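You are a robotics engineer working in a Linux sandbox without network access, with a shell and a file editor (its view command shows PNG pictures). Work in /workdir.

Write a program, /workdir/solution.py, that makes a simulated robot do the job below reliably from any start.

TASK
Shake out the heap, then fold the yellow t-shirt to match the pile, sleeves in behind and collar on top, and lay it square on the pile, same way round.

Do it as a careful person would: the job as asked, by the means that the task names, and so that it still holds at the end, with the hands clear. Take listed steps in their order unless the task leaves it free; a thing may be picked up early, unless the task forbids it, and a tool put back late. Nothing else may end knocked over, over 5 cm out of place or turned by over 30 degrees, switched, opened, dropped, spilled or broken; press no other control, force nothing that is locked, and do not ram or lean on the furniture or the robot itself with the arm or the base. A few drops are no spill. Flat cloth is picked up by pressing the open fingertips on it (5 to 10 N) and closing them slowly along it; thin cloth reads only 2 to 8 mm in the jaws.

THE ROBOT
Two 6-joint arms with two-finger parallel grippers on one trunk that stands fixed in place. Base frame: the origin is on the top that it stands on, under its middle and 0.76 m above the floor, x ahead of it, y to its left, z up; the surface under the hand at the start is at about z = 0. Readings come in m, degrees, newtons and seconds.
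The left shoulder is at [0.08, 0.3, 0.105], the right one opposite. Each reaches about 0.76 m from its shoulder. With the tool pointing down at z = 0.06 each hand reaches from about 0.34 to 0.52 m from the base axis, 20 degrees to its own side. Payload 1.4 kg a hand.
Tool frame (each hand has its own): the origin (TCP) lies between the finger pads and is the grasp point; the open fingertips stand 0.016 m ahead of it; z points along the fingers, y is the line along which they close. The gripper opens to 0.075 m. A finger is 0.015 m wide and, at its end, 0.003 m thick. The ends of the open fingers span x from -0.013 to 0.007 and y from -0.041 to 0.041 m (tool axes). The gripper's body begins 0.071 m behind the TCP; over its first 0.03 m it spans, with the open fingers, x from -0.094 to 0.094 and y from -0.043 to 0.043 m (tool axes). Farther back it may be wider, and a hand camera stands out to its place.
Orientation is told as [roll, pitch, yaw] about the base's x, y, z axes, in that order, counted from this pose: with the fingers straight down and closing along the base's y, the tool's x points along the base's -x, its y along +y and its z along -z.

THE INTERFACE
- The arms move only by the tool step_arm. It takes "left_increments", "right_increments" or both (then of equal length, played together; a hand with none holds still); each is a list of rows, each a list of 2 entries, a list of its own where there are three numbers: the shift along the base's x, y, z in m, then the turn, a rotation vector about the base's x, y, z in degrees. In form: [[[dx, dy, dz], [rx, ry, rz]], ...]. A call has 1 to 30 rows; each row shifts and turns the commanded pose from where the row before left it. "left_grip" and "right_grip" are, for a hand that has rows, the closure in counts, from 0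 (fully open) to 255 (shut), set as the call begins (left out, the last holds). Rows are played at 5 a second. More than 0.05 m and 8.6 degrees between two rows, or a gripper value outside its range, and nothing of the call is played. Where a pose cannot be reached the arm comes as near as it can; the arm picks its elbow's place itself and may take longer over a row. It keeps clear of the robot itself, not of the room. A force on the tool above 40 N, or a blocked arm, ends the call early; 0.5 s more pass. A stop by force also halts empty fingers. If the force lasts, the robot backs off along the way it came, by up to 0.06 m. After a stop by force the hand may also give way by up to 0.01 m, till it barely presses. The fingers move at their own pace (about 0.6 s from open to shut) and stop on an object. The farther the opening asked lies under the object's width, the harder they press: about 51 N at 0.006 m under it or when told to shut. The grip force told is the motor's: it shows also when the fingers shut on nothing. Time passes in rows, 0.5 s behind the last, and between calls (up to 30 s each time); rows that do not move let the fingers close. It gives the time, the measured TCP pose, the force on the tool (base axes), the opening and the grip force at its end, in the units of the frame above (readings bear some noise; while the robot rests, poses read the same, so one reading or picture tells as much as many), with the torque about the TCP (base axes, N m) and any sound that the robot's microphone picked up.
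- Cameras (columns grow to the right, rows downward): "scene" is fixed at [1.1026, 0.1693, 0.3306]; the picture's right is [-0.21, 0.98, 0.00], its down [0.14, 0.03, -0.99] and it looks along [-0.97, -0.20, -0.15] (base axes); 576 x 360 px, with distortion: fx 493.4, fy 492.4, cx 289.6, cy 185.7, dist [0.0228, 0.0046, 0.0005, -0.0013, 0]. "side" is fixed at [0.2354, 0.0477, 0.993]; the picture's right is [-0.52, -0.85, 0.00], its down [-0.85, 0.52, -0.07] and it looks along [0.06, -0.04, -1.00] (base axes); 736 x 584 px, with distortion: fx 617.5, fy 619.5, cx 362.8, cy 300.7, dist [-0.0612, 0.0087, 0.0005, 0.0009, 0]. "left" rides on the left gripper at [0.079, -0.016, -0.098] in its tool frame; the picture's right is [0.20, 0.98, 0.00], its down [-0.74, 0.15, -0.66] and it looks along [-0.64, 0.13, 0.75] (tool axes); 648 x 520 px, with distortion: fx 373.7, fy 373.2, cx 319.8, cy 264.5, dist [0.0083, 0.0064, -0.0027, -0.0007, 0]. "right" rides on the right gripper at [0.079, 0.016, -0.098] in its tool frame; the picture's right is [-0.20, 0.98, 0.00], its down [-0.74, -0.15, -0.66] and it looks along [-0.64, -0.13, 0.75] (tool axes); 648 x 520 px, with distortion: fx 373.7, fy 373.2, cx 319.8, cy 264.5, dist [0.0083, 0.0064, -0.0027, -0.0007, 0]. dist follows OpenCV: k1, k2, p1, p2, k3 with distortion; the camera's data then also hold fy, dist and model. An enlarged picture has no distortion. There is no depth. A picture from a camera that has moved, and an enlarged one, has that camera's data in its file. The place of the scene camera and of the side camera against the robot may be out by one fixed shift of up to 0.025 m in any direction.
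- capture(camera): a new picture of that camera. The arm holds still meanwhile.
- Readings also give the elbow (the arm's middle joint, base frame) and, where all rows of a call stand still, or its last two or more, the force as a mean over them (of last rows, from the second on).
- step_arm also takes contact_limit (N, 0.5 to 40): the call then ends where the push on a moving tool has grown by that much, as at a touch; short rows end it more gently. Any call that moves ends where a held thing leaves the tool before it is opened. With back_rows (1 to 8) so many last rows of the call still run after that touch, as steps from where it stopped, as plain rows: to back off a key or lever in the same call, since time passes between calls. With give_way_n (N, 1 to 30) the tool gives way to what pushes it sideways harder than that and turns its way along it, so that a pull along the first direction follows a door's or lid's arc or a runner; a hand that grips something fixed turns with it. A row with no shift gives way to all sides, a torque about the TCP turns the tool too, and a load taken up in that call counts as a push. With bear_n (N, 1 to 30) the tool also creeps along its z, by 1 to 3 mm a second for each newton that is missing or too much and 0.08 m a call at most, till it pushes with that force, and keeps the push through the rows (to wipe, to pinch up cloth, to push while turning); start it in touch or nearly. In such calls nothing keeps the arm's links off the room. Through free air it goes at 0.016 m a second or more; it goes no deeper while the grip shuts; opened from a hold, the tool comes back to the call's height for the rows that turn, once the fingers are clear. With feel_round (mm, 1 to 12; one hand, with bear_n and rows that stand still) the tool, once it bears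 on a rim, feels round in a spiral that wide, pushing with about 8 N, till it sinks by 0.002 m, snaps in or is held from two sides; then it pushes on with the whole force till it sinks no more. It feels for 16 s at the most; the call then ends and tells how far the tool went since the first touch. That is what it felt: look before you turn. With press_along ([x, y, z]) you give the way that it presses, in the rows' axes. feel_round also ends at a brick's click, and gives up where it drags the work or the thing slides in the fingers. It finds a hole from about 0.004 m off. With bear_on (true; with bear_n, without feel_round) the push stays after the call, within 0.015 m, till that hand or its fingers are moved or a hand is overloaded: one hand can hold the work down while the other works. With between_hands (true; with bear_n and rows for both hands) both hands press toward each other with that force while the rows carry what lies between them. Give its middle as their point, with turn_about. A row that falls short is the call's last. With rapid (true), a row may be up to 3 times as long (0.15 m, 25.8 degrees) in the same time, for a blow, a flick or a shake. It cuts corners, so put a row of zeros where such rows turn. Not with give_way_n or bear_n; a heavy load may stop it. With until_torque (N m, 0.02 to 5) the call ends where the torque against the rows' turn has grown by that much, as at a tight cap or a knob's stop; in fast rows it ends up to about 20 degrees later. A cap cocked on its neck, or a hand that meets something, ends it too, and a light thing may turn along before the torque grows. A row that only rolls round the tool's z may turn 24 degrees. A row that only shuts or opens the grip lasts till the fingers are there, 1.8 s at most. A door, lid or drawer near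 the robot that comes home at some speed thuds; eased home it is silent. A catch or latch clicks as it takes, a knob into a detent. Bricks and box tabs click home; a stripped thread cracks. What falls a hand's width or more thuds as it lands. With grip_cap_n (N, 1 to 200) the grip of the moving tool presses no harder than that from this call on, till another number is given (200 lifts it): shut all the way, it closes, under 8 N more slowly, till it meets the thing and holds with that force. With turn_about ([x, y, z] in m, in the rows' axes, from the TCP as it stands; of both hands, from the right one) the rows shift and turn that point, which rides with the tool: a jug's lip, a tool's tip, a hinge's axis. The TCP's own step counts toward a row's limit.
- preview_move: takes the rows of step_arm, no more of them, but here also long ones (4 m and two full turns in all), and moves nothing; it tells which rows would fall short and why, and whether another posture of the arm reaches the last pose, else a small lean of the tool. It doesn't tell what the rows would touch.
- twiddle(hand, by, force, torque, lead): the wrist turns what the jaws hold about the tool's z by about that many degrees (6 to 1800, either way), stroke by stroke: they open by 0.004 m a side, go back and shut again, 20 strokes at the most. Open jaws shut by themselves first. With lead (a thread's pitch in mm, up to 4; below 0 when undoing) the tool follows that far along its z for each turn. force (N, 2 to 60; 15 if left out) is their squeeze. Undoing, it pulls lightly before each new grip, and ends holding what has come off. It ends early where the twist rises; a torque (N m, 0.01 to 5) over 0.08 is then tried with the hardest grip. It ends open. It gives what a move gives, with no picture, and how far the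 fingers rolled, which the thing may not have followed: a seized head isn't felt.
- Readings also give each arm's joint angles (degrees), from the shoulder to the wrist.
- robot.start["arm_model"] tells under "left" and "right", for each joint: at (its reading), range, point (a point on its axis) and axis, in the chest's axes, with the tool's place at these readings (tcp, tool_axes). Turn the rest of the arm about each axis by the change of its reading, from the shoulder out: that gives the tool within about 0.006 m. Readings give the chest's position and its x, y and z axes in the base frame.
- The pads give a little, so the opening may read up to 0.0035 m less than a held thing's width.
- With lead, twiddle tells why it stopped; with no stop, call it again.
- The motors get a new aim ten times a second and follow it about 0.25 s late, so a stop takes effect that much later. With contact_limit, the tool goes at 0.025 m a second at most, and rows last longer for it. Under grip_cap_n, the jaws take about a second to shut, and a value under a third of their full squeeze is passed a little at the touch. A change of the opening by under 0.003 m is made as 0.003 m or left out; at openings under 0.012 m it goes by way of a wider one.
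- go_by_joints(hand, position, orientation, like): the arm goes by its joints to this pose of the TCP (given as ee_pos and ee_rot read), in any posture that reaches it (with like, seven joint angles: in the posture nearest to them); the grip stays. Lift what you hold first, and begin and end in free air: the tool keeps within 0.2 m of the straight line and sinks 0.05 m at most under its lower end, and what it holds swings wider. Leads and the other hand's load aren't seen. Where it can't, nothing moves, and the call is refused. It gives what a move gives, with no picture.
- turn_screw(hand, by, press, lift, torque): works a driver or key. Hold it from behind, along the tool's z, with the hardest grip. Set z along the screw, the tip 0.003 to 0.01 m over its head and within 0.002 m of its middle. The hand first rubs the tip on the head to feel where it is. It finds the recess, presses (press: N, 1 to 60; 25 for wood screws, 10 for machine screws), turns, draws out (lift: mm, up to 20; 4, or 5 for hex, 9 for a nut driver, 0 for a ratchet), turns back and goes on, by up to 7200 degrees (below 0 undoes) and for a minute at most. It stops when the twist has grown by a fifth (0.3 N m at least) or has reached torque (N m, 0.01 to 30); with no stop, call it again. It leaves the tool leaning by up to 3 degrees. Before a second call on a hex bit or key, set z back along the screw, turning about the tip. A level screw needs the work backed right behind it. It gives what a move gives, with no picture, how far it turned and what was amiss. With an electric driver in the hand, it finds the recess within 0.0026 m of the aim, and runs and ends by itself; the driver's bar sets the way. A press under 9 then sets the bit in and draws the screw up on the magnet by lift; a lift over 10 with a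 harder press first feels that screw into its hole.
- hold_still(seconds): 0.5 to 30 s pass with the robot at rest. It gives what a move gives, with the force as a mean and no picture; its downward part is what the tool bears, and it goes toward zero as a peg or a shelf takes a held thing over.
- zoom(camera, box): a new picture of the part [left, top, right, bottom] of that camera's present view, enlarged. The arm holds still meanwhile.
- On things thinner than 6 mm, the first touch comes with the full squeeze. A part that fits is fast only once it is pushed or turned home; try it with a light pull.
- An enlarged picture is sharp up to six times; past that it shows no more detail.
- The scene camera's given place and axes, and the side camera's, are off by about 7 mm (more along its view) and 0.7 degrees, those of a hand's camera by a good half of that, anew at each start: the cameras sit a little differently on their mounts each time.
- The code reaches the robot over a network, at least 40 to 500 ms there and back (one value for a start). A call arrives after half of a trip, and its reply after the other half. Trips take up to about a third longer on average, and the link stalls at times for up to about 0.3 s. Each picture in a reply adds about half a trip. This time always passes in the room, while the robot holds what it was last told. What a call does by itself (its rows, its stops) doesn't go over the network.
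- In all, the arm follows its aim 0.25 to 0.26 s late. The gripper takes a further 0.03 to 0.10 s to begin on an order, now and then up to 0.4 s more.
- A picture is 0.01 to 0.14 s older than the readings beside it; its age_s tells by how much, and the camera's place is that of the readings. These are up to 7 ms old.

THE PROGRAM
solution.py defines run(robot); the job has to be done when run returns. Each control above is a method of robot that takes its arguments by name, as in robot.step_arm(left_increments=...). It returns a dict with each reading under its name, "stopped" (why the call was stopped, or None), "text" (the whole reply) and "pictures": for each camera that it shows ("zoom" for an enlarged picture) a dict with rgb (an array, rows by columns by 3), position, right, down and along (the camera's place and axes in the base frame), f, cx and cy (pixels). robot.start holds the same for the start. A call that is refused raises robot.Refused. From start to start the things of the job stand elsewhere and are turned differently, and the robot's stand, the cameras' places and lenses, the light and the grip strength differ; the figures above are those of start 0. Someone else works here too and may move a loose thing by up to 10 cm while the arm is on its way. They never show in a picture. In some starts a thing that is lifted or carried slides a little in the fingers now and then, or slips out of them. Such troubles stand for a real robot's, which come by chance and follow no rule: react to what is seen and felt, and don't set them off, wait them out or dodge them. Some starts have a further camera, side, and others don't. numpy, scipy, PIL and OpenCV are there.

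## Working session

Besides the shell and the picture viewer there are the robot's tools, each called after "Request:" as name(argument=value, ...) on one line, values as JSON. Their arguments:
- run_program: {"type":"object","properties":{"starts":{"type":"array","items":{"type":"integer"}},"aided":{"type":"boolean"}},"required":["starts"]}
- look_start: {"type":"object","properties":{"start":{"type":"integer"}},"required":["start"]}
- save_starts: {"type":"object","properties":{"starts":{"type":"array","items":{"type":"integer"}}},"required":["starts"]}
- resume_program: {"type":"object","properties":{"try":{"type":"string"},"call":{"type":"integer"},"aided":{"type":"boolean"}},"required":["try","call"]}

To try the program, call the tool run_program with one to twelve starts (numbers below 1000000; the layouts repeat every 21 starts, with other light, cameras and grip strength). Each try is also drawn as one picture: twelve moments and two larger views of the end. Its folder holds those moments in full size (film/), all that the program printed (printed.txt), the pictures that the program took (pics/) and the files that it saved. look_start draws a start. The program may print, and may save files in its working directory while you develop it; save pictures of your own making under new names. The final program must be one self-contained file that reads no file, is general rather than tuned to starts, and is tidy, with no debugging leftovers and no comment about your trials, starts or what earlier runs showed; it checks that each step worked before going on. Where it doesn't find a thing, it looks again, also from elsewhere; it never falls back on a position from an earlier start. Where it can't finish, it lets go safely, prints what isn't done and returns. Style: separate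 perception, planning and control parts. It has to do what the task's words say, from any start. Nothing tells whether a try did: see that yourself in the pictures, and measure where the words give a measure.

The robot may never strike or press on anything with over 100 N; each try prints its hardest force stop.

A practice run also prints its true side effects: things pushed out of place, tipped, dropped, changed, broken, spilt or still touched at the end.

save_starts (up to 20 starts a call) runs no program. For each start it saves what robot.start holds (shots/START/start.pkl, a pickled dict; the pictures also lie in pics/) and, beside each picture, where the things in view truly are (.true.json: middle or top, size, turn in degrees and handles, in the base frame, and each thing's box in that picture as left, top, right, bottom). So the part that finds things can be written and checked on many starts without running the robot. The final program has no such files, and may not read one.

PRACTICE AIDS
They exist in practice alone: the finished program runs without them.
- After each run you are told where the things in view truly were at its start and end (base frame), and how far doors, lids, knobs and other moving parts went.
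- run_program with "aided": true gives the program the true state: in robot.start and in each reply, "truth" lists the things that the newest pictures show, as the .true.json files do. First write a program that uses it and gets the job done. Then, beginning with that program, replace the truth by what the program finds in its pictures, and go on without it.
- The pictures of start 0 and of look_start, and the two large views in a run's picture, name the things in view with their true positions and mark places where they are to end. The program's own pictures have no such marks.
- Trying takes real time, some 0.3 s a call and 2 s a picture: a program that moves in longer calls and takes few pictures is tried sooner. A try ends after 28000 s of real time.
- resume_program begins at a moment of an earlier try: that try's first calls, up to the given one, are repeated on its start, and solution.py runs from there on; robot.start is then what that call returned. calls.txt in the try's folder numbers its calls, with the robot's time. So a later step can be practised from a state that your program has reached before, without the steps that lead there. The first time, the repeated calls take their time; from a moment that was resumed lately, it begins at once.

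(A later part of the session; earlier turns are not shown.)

```bash
cd /workdir/dev; cat src/a_geometry.py src/d_control.py
```

```text
"""Shake out a heaped t-shirt, fold it like those on the pile and lay it on the pile.

The parts, in order: geometry, the arms' model, perception, planning, control and the job.
Lengths are in metres and angles in degrees, in the base frame unless told otherwise.
"""
import itertools
import math
from collections import namedtuple

import cv2
import numpy as np
from scipy import ndimage, optimize
from scipy.spatial.transform import Rotation


# ======================================================================================
# Geometry
# ======================================================================================

def vec(*values):
    return np.array(values, float)


def unit(angle):
    return vec(math.cos(math.radians(angle)), math.sin(math.radians(angle)))


def angle_of(v):
    return math.degrees(math.atan2(v[1], v[0]))


def wrap(angle):
    return (angle + 180.0) % 360.0 - 180.0


def at(xy, z):
    return vec(xy[0], xy[1], z)


def norm(v):
    return np.linalg.norm(v, axis=-1)


def about(axis, angle):
    """Rotation matrices about x, y or z (0, 1, 2), one for each angle."""
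    a = np.radians(np.asarray(angle, float))
    i, j = (axis + 1) % 3, (axis + 2) % 3
    m = np.zeros(a.shape + (3, 3))
    m[..., axis, axis] = 1
    m[..., i, i] = m[..., j, j] = np.cos(a)
    m[..., j, i] = np.sin(a)
    m[..., i, j] = -np.sin(a)
    return m


def resample(points, step):
    """Evenly spaced points along a polyline."""
    points = np.asarray(points, float)
    run_length = np.r_[0, np.cumsum(norm(np.diff(points, axis=0)))]
    s = np.linspace(0, run_length[-1], max(2, int(run_length[-1] / step) + 1))
    return np.stack([np.interp(s, run_length, c) for c in points.T], -1)


class Frame:
    """A place and a direction on the table: u runs along the direction, t to its left."""

    def __init__(self, origin, angle):
        self.origin, self.angle = np.asarray(origin, float), float(angle)
        self.axes = np.stack([unit(angle), unit(angle + 90)])

    def world(self, ut):
        return self.origin + np.asarray(ut, float) @ self.axes

    def local(self, xy):
        return (np.asarray(xy, float) - self.origin) @ self.axes.T

    def ahead(self, u):
        return Frame(self.world((u, 0)), self.angle)


# ======================================================================================
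# The arms' model
# ======================================================================================

HANDS = ("left", "right")
SIDE, OTHER_HAND = {"left": 1, "right": -1}, {"left": "right", "right": "left"}
BASE = {hand: vec(0.06, 0.3 * SIDE[hand]) for hand in HANDS}
POST = vec(-0.04, 0)
DOWN = np.diag([-1.0, 1.0, -1.0])
TIP = vec(-0.003, 0, 0.016)                 # the fingertips, from the TCP (tool axes)
CAMERA, CAMERA_SLANT = vec(0.082, 0, -0.114), 40     # from the fingertips; its lean toward them
WRIST_TO_TIP = vec(0.041, 0, 0.1823)
SHOULDER, UPPER_ARM, FOREARM, WRIST_LINK, ELBOW_BEND = (0.02, 0.105), 0.264, 0.2522, 0.074, 13.75
FULL_REACH = 0.71
JOINT_LIMITS = np.array([[-140, 140], [-80, 118], [24, 170], [-88, 88], [-88, 88], [-118, 118]])
LOOK_JOINTS = {"left": vec(34, -16, 92, 82, -53, -112), "right": vec(-34, -16, 92, 82, 53, 112)}

# Balls (x, y, z, radius) that stand for the upper arm, the forearm, the wrist and the gripper.
ARM_BALLS = (
    [(-0.15, 0, 0, 0.036), (-0.1, 0, 0, 0.036), (-0.05, 0, 0, 0.036), (0, 0.038, 0, 0.038), (0, -0.038, 0, 0.038)],
    [(-0.2, 0.035, 0.04, 0.03), (-0.2, -0.035, 0.04, 0.03), (-0.155, 0, 0.04, 0.034), (-0.11, 0, 0.038, 0.036),
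     (-0.06, 0, 0.012, 0.032), (-0.005, 0.035, 0, 0.022), (-0.005, -0.035, 0, 0.022)],
    [(-0.025, 0, 0.076, 0.026), (0.015, 0, 0.09, 0.019), (0, 0, 0.035, 0.024)],
    [(-0.041, 0, -0.158, 0.025), (-0.041, 0, -0.117, 0.025), (-0.1, 0, -0.104, 0.015), (-0.01, 0.042, -0.092, 0.013),
     (-0.01, -0.042, -0.092, 0.013), (-0.045, 0.022, -0.048, 0.01), (-0.045, -0.022, -0.048, 0.01),
     (0, 0.02, -0.01, 0.012), (0, -0.02, -0.01, 0.012), (0.04, 0, -0.11, 0.012), (0.086, 0, -0.117, 0.02)])
BALL_RADII = np.array([ball[3] for part in ARM_BALLS for ball in part])
GRIPPER_BERTHS = np.array([radius + 0.013 * (z < -0.06) for _, _, z, radius in ARM_BALLS[-1]])

Pose = namedtuple("Pose", "tip rot")


def attitude(heading, tilt=0.0, roll=0.0):
    """The tool's axes. The fingers close across the heading; tilt leans them along it."""
    return about(2, heading) @ about(1, -np.asarray(tilt)) @ about(0, roll) @ DOWN


def bearing(hand, point):
    return angle_of(point[:2] - BASE[hand])


def joints_for(hand, tip, rot):
    """Joint angles for one pose or an array of them, and how far they are from their limits."""
    wrist = tip - rot @ WRIST_TO_TIP
    dx, dy = wrist[..., 0] - BASE[hand][0], wrist[..., 1] - BASE[hand][1]
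    swing, radius = np.degrees(np.arctan2(dy, dx)), np.hypot(dx, dy)
    local = about(2, -swing) @ rot
    yaw = np.degrees(np.arcsin(np.clip(local[..., 1, 2], -1, 1)))
    pitch = np.arctan2(-local[..., 2, 2], local[..., 0, 2])
    rest = about(2, -yaw) @ about(1, -np.degrees(pitch)) @ local
    roll = np.degrees(np.arctan2(rest[..., 2, 1], rest[..., 1, 1]))
    out = radius - WRIST_LINK * np.cos(pitch) - SHOULDER[0]
    up = wrist[..., 2] + WRIST_LINK * np.sin(pitch) - SHOULDER[1]
    cosine = (out ** 2 + up ** 2 - UPPER_ARM ** 2 - FOREARM ** 2) / (2 * UPPER_ARM * FOREARM)
    bend = np.arccos(np.clip(cosine, -1, 1))
    shoulder = np.degrees(np.arctan2(out, up)
                          - np.arctan2(FOREARM * np.sin(bend), UPPER_ARM + FOREARM * np.cos(bend)))
    elbow = np.degrees(bend) + ELBOW_BEND
    q = np.stack([swing, shoulder, elbow, np.degrees(pitch) + 90 - shoulder - elbow, yaw, roll], -1)
    margin = np.minimum(q - JOINT_LIMITS[:, 0], JOINT_LIMITS[:, 1] - q).min(-1)
    margin = np.where(cosine > 1, -15 - 50 * (cosine - 1), margin)
    outward = tip[..., :2] - BASE[hand]
    wrist_ahead = (dx * outward[..., 0] + dy * outward[..., 1]) / norm(outward)
    return q, np.minimum(margin, 1000 * (wrist_ahead - 0.07))


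def links(hand, q):
    """The places and axes of the elbow's, the forearm's and the wrist's far ends, and the tool's pose."""
    swing, shoulder, elbow, flex, yaw, roll = np.moveaxis(q, -1, 0)
    place = at(BASE[hand], 0) + about(2, swing) @ vec(SHOULDER[0], 0, SHOULDER[1])
    frames = []
    for length, pitch in ((UPPER_ARM, shoulder - 90), (FOREARM, shoulder + elbow - ELBOW_BEND - 90),
                          (WRIST_LINK, shoulder + elbow + flex - 90)):
        axes = about(2, swing) @ about(1, pitch)
        place = place + length * axes[..., 0]
        frames.append(Pose(place, axes))
    rot = axes @ about(2, yaw) @ about(0, roll) @ about(1, 90)
    return frames + [Pose(place + rot @ WRIST_TO_TIP, rot)]


def balls(hand, tip, rot):
    """The middles of the balls that stand for an arm, in the order of BALL_RADII."""
    frames = links(hand, joints_for(hand, tip, rot)[0])[:3] + [Pose(tip, rot)]
    return np.concatenate([place[..., None, :] + np.array(part)[:, :3] @ np.swapaxes(axes, -1, -2)
                           for (place, axes), part in zip(frames, ARM_BALLS)], -2)


def clearance(left, right):
    """The gap between the two arms, from their balls."""
    gaps = norm(left[..., :, None, :] - right[..., None, :, :]) - BALL_RADII[:, None] - BALL_RADII
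    return gaps.min((-1, -2))


def from_foot(hand, point):
    return np.hypot(norm(point[..., :2] - BASE[hand]), np.maximum(point[..., 2] - 0.09, 0))


def strain(hand, tip, rot, floor=0.0):
    """Zero for a pose that is well in reach, with the gripper's body clear of the arms' feet,
    of the post between the arms and of what lies under it; else how far the pose is from that."""
    camera = tip + rot @ CAMERA
    body = tip + rot @ vec(-0.02, 0, -0.12)
    lowest = tip[..., 2] - 0.087 * rot[..., 2, 2] - 0.094 * np.abs(rot[..., 2, 0]) - 0.043 * np.abs(rot[..., 2, 1])
    intrusion = np.maximum.reduce([0.125 - from_foot(hand, camera), 0.16 - from_foot(hand, body),
                                   0.1 - from_foot(OTHER_HAND[hand], camera), 0.13 - from_foot(OTHER_HAND[hand], body),
                                   0.085 - norm(camera[..., :2] - POST),
                                   0.13 - norm(body[..., :2] - POST),
                                   floor + 0.004 - lowest])
    return np.maximum(4 - joints_for(hand, tip, rot)[1], 0) + 300 * np.maximum(intrusion, 0)


def leant(hand, tip, rot):
    """The pose, with the tool leant toward or away from the arm's foot by as little as it needs."""
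    if joints_for(hand, tip, rot)[1] >= 4:
        return Pose(tip, rot)
    b = bearing(hand, tip)
    leans = np.arange(-40, 141.0)
    rots = about(2, b) @ about(1, -leans) @ about(2, -b) @ rot
    return Pose(tip, rots[(np.minimum(joints_for(hand, tip, rots)[1], 4) - 0.01 * np.abs(leans)).argmax()])


def highest(hand, place, wished):
    """The wished height, or as much of it as the arm reaches over that place."""
    out = norm(place - BASE[hand]) - SHOULDER[0]
    return min(wished, SHOULDER[1] + math.sqrt(max(FULL_REACH ** 2 - (out + 0.02) ** 2, 0.0)))


def finger_bodies(pose, opening):
    """Points whose convex hulls hold the two fingers and the front of the gripper."""
    sections = ((0.0185, (-0.013, 0.009), 0.005), (-0.05, (-0.022, 0.019), 0.021), (-0.07, (-0.025, 0.021), 0.024))
    parts = [[(x, side * (opening / 2 + y), z) for z, xs, wide in sections for x in xs for y in (-0.002, wide)]
             for side in (1, -1)]
    parts.append([(x, y, z) for x in (-0.02, 0.024) for y in (-0.047, 0.047) for z in (-0.069, -0.085)])
    return [pose.tip + (np.array(part) - TIP) @ pose.rot.T for part in parts]


def arm_bodies(hand, pose):
    """Points whose convex hulls hold an arm's links, its gripper and its camera."""
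    elbow, flex, wrist, _ = (link.tip for link in links(hand, joints_for(hand, *pose)[0]))
    shoulder = at(BASE[hand], SHOULDER[1])
    palm, camera = (pose.tip + pose.rot @ p for p in (vec(0, 0, -0.1), CAMERA))
    ball = np.array([d for d in np.ndindex(3, 3, 3) if d != (1, 1, 1)]) - 1.0
    ball /= norm(ball)[:, None]
    rods = ((shoulder, elbow, 0.06), (elbow, flex, 0.06), (flex, wrist, 0.06), (wrist, palm, 0.065),
            (palm, camera, 0.03))
    return [np.vstack([start + radius * ball, end + radius * ball]) for start, end, radius in rods]


# ======================================================================================
# Control
# ======================================================================================

STILL = [[0, 0, 0], [0, 0, 0]]
LIGHT, FIRM, PINCH_DEPTH, EMPTY = 6, 8, 0.008, 0.0008
STROKE = (0.03, 0, -0.07)
SEARCH_PLACES = [vec(0.1, 0) + 0.45 * unit(angle) for angle in (40, -40, 0)]


class Unfinished(Exception):
    """The job cannot be carried on."""


class Arms:
    """Moves the two arms and keeps their latest readings."""

    def __init__(self, robot):
        self.robot, self.reading = robot, robot.start

    def pose(self, hand):
        rot = Rotation.from_euler("xyz", self.reading[hand + "_ee_rot"], degrees=True).as_matrix() @ DOWN
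        return Pose(np.array(self.reading[hand + "_ee_pos"]) + rot @ TIP, rot)

    def time(self):
        return self.reading["time_s"]

    def opening(self, hand):
        return self.reading[hand + "_grip_width"]

    def holding(self, hands, thick=0):
        return all(self.opening(hand) > max(thick, EMPTY) for hand in hands)

    def step(self, rows, opening=None, **options):
        """Plays rows for one hand or both; False if something stopped them."""
        if opening is not None:
            options.update({hand + "_grip": round(255 * (1 - opening / 0.075)) for hand in rows})
        for first in range(0, len(next(iter(rows.values()))), 30):
            self.reading = self.robot.step_arm(**{hand + "_increments": rows[hand][first:first + 30]
                                                  for hand in rows}, **options)
            if self.reading["stopped"]:
                return False
        return True

    def play(self, paths, opening=None, rapid=False, pause=0):
        """Goes through poses, one row for each unless the step to it is too long for that."""
        longest, widest = (0.11, 22) if rapid else (0.049, 8.4)
        rows = {hand: [STILL] * pause for hand in paths}
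        here = {hand: self.pose(hand) for hand in paths}
        for poses in zip(*paths.values()):
            steps = {}
            for hand, pose in zip(paths, poses):
                steps[hand] = (pose.tip - pose.rot @ TIP - here[hand].tip + here[hand].rot @ TIP,
                               Rotation.from_matrix(pose.rot @ here[hand].rot.T).as_rotvec(degrees=True))
                here[hand] = pose
            count = max(1, *(math.ceil(max(norm(d) / longest, norm(w) / widest)) for d, w in steps.values()))
            for hand, (d, w) in steps.items():
                rows[hand] += [[(d / count).tolist(), (w / count).tolist()]] * count
        return self.step(rows, opening, **({"rapid": True} if rapid else {}))

    def travel(self, goals, opening=None):
        """Goes briskly through free air to each hand's poses in turn, with the joints turning evenly."""
        paths = {hand: [] for hand in goals}
        here = {hand: self.pose(hand) for hand in goals}
        for poses in zip(*goals.values()):
            ends = {hand: (joints_for(hand, *here[hand])[0], joints_for(hand, *pose)[0])
                    for hand, pose in zip(goals, poses)}
            count = max(math.ceil(max(np.abs(b - a).max() / 15, norm(pose.tip - here[hand].tip) / 0.07))
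                        for (hand, (a, b)), pose in zip(ends.items(), poses))
            for (hand, (a, b)), pose in zip(ends.items(), poses):
                lowest = min(here[hand].tip[2], pose.tip[2], 0.13)
                for q in np.linspace(a, b, count + 1)[1:-1]:
                    tip, rot = links(hand, q)[-1]
                    paths[hand].append(leant(hand, at(tip, max(tip[2], lowest)), rot))
                paths[hand].append(pose)
                here[hand] = pose
        return self.play(paths, opening, rapid=True)

    def park(self):
        """Raises both hands, shut, to where their cameras look down on the table."""
        goals = {hand: [links(hand, LOOK_JOINTS[hand])[-1]] for hand in HANDS}
        for _ in range(2):
            away = {hand: poses for hand, poses in goals.items()
                    if norm(self.pose(hand).tip - poses[0].tip) > 0.03 or self.opening(hand) > 0.005}
            if away:
                self.travel(away, 0.0)

    def arrived(self, poses, within):
        return all(norm(self.pose(hand).tip - pose.tip) < within for hand, pose in poses.items())

    def hover(self, paths, opening):
        """Brings the open fingers over the paths' grips; False if they do not get there."""
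        goals = {hand: [leant(hand, *pose_of(w)) for w in path[:GRIP]] for hand, path in paths.items()}
        over = {hand: poses[-1] for hand, poses in goals.items()}
        for hand in set(HANDS) - set(paths):
            goals[hand] = [standing_by(hand, paths[OTHER_HAND[hand]])] * GRIP
        self.travel(goals, opening)
        if not self.arrived(over, 0.03):
            self.play({hand: [pose] for hand, pose in over.items()})
        return self.arrived(over, 0.03)

    def pinch(self, grips, force):
        """Presses the fingertips on the cloth and closes them along it."""
        near = {hand: pose_of(raised(grip, 0.014)) for hand, grip in grips.items()}
        for _ in range(2):
            self.play({hand: [pose] for hand, pose in near.items()})
            if all(norm((self.pose(hand).tip - pose.tip)[:2]) < 0.005 for hand, pose in near.items()):
                break
        for _ in range(6):
            before = {hand: self.pose(hand).tip[2] for hand in grips}
            self.step({hand: [STILL] * 4 for hand in grips}, bear_n=force, press_along=[0, 0, -1])
            if all(before[hand] - self.pose(hand).tip[2] < 0.005 for hand in grips):
                break
        self.step({hand: [[[0, 0, -PINCH_DEPTH], [0, 0, 0]]] + [STILL] * 3 for hand in grips}, 0.0)

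    def carry(self, paths):
        """Carries the cloth through waypoints for as long as either hand has it; False if a hand
        loses it or does not arrive."""
        paths = {hand: [leant(hand, *pose_of(w)) for w in path] for hand, path in paths.items()}
        for _ in range(3):
            self.play(paths)
            if self.arrived({hand: path[-1] for hand, path in paths.items()}, 0.02):
                return self.holding(paths)
            if not any(self.holding([hand]) for hand in paths):
                break
            gaps = sum(norm([pose.tip for pose in path] - self.pose(hand).tip) for hand, path in paths.items())
            paths = {hand: path[gaps.argmin():] for hand, path in paths.items()}
        return False

    def shake(self, hands):
        stroke = vec(*STROKE)
        rows = [[stroke.tolist(), [0, 0, 0]], STILL, [(-stroke).tolist(), [0, 0, 0]], STILL] * 2
        return self.step({hand: rows for hand in hands}, rapid=True) and self.holding(hands)

    def release(self, ways, bite):
        """Opens the fingers a little and draws them out of the cloth. Each hand's waypoints tell the
        way, as from the first of them."""
        paths = {}
        for hand, out in ways.items():
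            start = self.pose(hand)
            paths[hand] = [start] * 3 + [leant(hand, start.tip + w[:3] - out[0, :3], attitude(*w[3:])) for w in out[1:]]
        self.play(paths, max(0.026, 0.7 * bite))
        for _ in range(2):
            if not self.arrived({hand: path[-1] for hand, path in paths.items()}, 0.04):
                self.play({hand: path[3:] for hand, path in paths.items()})

    def give_up(self):
        """Lowers any cloth that is still held, lets it go and raises the hands."""
        poses = {hand: self.pose(hand) for hand in HANDS if EMPTY < self.opening(hand) < 0.02}
        if poses:
            self.play({hand: [leant(hand, at(tip, min(tip[2], 2 * PILE_TOP)), rot)] for hand, (tip, rot) in poses.items()})
            self.play({hand: [leant(hand, at(tip, 0.2), rot)] for hand, (tip, rot) in poses.items()}, 0.04, pause=4)
        self.park()


class Eyes:
    """Takes the pictures and keeps what they have taught about the room and the fixed camera."""

    def __init__(self, robot, arms):
        self.robot, self.arms = robot, arms
        self.fixed = ["side"] if "side" in robot.start["pictures"] else []
        self.shift, self.tints = np.zeros(2), {}
        self.shirt_place = vec(0.3, 0)
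        self.room = Room()

    def view(self, camera):
        picture = self.robot.capture(camera=camera)["pictures"][camera]
        bodies = []
        for hand in HANDS:
            bodies += finger_bodies(self.arms.pose(hand), self.arms.opening(hand))
            if hand != camera:
                bodies += arm_bodies(hand, self.arms.pose(hand))
        view = View(camera, picture, bodies, self.shift if camera == "side" else (0, 0), self.tints.get(camera))
        self.tints[camera] = view.tint
        return view

    def look(self, z=CLOTH_Z, survey=False):
        """The table as it is now, with the hands out of the way, for cloth at this height."""
        self.arms.park()
        views = [self.view(camera) for camera in self.fixed]
        scene = Scene(views, self.shirt_place, z)
        if survey or not scene.whole():
            views = views + [self.view(hand) for hand in HANDS]
            if not survey:
                align(views, self.shirt_place, z)
            wider = Scene(views, self.shirt_place, z)
            if z < PILE_TOP:
                self.room.learn(wider)
            scene = scene if scene.whole() else wider
        for place in SEARCH_PLACES:
            if scene.shirt is None:
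                scene = Scene(views + self.peer(at(place, z), 0.43).views, self.shirt_place, z)
        if scene.shirt is None:
            raise Unfinished("the yellow t-shirt is not to be seen")
        if z > PILE_TOP and not self.room.ground(scene.centre):
            return self.look(z - PILE_TOP)
        if z < PILE_TOP:
            self.room.learn(scene)
        self.shirt_place = scene.centre
        return scene

    def glance(self, z):
        """What the fixed camera shows past the arms as they stand."""
        return Scene([self.view(camera) for camera in self.fixed], self.shirt_place, z)

    def peer(self, target, distance):
        """The table round a point, as a hand's camera sees it from above and from so far."""
        poses = {hand: viewpoint(hand, target, distance) for hand in HANDS}
        hand = min(HANDS, key=lambda hand: poses[hand][1])
        self.arms.travel({hand: [poses[hand][0]]}, 0.075)
        views = [self.view(hand)]
        self.arms.step({hand: [STILL] * 3}, 0.0)
        views.append(self.view(hand))
        self.arms.park()
        return Scene(views, target[:2], target[2])

    def fixed_part(self, scene):
        """A scene as the fixed camera alone shows it."""
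        return Scene(scene.views[:len(self.fixed)], scene.centre, scene.z)

    def inspect(self, scene):
        """The shirt of a scene as the one camera shows it that sees the most of its outline."""
        scenes = [self.fixed_part(scene)]
        if not scenes[0].whole():
            scenes.append(self.peer(at(scene.centre, scene.z), 0.3))
        return max((s for s in scenes if s.shirt is not None), key=lambda s: s.seen.mean(), default=scene)

    def pile_sightings(self, scene):
        """Ever more laborious looks at the pile: from the fixed camera, also with the arms swung out of
        its way, and then from a hand's camera, first from afar and then from close by."""
        scene = self.fixed_part(scene)
        pile = find_pile(scene)
        yield pile
        if pile is not None:
            hand = min(HANDS, key=lambda hand: norm(pile.frame.origin - BASE[hand]))
            self.arms.travel({hand: [links(hand, LOOK_JOINTS[hand] * (-0.4, 1, 1, 1, 1, 1))[-1]]})
            yield find_pile(Scene(scene.views + self.glance(CLOTH_Z).views, self.shirt_place))
            self.arms.park()
        for place in [self.room.pile_place(), *SEARCH_PLACES]:
            pile = None if place is None else find_pile(self.peer(at(place, PILE_TOP), 0.43))
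            if pile is not None:
                yield find_pile(self.peer(at(pile.frame.world(FOLDED_MIDDLE), PILE_TOP), 0.24))
                yield pile

    def find_pile(self, scene):
        """The frame of the pile's top shirt."""
        best = None
        for pile in self.pile_sightings(scene):
            if pile is not None and pile.sure and pile.misfit < 0.005 and pile.seen > (best.seen if best else 0.3):
                best = pile
                if pile.seen > 0.6:
                    break
        if best is None:
            raise Unfinished("the pile is not to be seen")
        self.room.learn_pile(best.frame)
        return best.frame

    def offsets(self, scene, places):
        """Where each hovering hand's camera finds the cloth, from where the scene has it, or None if
        the cloth there does not look as it did. What a wrong height may feign is left out."""
        offsets, misfits = {}, []
        for hand, place in places.items():
            view = self.view(hand)
            offset, misfit = offset_seen(scene, view, place, np.interp(norm(place - BASE[hand]), (0.4, 0.6), (0.002, 0.009)))
            sight = (place - view.position[:2]) / view.position[2]
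            feigned = np.clip(offset @ sight / (1 + sight @ sight), -0.012, 0.012) * sight
            offsets[hand] = offset - feigned if misfit < 0.0085 else np.zeros(2)
            misfits.append(misfit if norm(offset) < 0.048 else 1)
        if min(misfits) > 0.007 or max(misfits) > 0.0095:
            return None
        if scene.views[0].name == "side" and scene.z == CLOTH_Z:
            self.shift = self.shift + 0.4 * np.clip(np.mean(list(offsets.values()), 0), -0.02, 0.02)
        return offsets
```

```bash
cd /workdir; for s in 210 211 212 213 214 215 216 217 218 219 220 221; do echo "== $s"; grep -hE "find_laid|find_halved|find_package" runs/045_start$s/log.txt | cut -c1-170; done
```

```text
== 210
    find_laid [([0.528,-0.05],171.4),0.412,0.1451,0.9971,0.0389]
    find_halved [([0.434,-0.103],141.6),0.232,[0.144,0.168],0.0022,0.0785,0.0988]
    find_package [([0.24,-0.418],50.7),0.2286,0.1718,0.0058,0.0055,0.0,0.008,0.0915]
== 211
    find_laid [([0.211,-0.083],34.5),0.1751,0.0,0.8861,0.1694]
    find_laid [([0.357,0.103],-126.8),0.281,0.0693,0.838,0.2255]
    find_laid [([0.521,-0.124],162.0),0.417,0.1428,0.9991,0.071]
    find_halved [([0.429,-0.152],148.5),0.2389,[0.13,0.17],0.0023,0.0919,0.0834]
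    find_package [([0.288,-0.462],48.9),0.2289,0.1617,0.0056,0.008,0.0156,0.024,0.1733]
== 212
    find_laid [([0.566,-0.048],171.1),0.4352,0.1563,1.0,0.0648]
    find_halved [([0.458,-0.109],132.8),0.2245,[0.163,0.155],0.0008,0.0709,0.1679]
    find_laid [([0.361,-0.125],-146.4),0.139,0.0,0.9477,0.1283]
    find_laid [([0.593,-0.029],174.1),0.438,0.1592,1.0,0.1605]
    find_laid [([0.57,-0.05],170.9),0.4389,0.1583,1.0,0.0816]
== 213
    find_laid [([0.385,-0.004],161.5),0.1416,0.0,0.9233,0.1711]
    find_laid [([0.548,-0.086],166.1),0.4292,0.1542,0.9973,0.0671]
    find_halved [([0.444,-0.118],143.1),0.2324,[0.153,0.161],0.0022,0.144,0.0762]
    find_package [([0.316,-0.412],33.6),0.2205,0.1842,0.009,0.009,0.0,0.0,0.1715]
    find_laid [([0.555,-0.071],167.4),0.4293,0.1567,1.0,0.0428]
== 214
    find_laid [([0.41,-0.141],121.3),0.3687,0.1089,0.7866,0.08]
    find_laid [([0.586,-0.038],176.1),0.4118,0.1583,0.999,0.0342]
    find_halved [([0.471,-0.082],144.2),0.2271,[0.144,0.16],0.002,0.0736,0.0402]
    find_package [([0.43,0.324],-163.4),0.2328,0.1802,0.0059,0.0035,0.0,0.012,0.0676]
== 215
    find_laid [([0.572,-0.015],178.2),0.4068,0.1597,1.0,0.064]
    find_halved [([0.458,-0.077],139.4),0.2256,[0.159,0.155],0.0026,0.084,0.0515]
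    find_package [([0.402,0.331],-158.7),0.2189,0.1808,0.0049,0.0044,0.0,0.0,0.0824]
== 216
    find_laid [([0.576,0.004],-179.7),0.4346,0.1573,1.0,0.0329]
    find_halved [([0.456,-0.091],141.3),0.2204,[0.15,0.158],0.0016,0.0837,0.0359]
    find_package [([0.421,0.291],-179.4),0.2113,0.1899,0.0058,0.0054,0.0124,0.01,0.064]
== 217
    find_laid [([0.38,0.018],147.7),0.1511,0.0,0.8631,0.1064]
    find_laid [([0.516,-0.103],160.8),0.3941,0.1524,0.9909,0.0399]
    find_halved [([0.458,-0.093],145.0),0.2362,[0.168,0.144],0.0008,0.0853,0.0418]
    find_package [([0.273,-0.36],44.0),0.2147,0.183,0.0088,0.0076,0.0068,0.01,0.0602]
== 218
    find_laid [([0.558,-0.053],171.4),0.415,0.1624,1.0,0.0342]
    find_halved [([0.458,-0.075],141.7),0.229,[0.154,0.162],0.0027,0.084,0.0452]
    find_package [([0.689,-0.133],78.3),0.2375,0.1858,0.006,0.0045,0.014,-0.006,0.0569]
== 219
    find_laid [([0.582,-0.006],179.6),0.4413,0.162,1.0,0.0451]
    find_halved [([0.451,-0.086],137.2),0.2269,[0.139,0.163],0.0042,0.0781,0.1652]
== 220
    find_laid [([0.544,-0.092],164.4),0.4308,0.1582,1.0,0.0967]
    find_halved [([0.45,-0.109],141.7),0.2283,[0.153,0.149],0.0013,0.0846,0.1669]
    find_laid [([0.583,-0.025],177.7),0.403,0.1596,1.0,0.0541]
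    find_halved [([0.447,-0.11],138.4),0.2257,[0.157,0.153],0.0023,0.083,0.173]
    find_package [([0.481,0.296],177.8),0.237,0.1815,0.0079,0.0059,0.014,0.008,0.1169]
== 221
    find_laid [([0.557,-0.03],162.3),0.433,0.1549,0.9991,0.0509]
    find_halved [([0.418,-0.064],141.0),0.2275,[0.15,0.162],0.0046,0.0791,0.0411]
    find_package [([0.279,-0.367],61.0),0.223,0.1766,0.0069,0.0027,0.0,0.006,0.0653]
```

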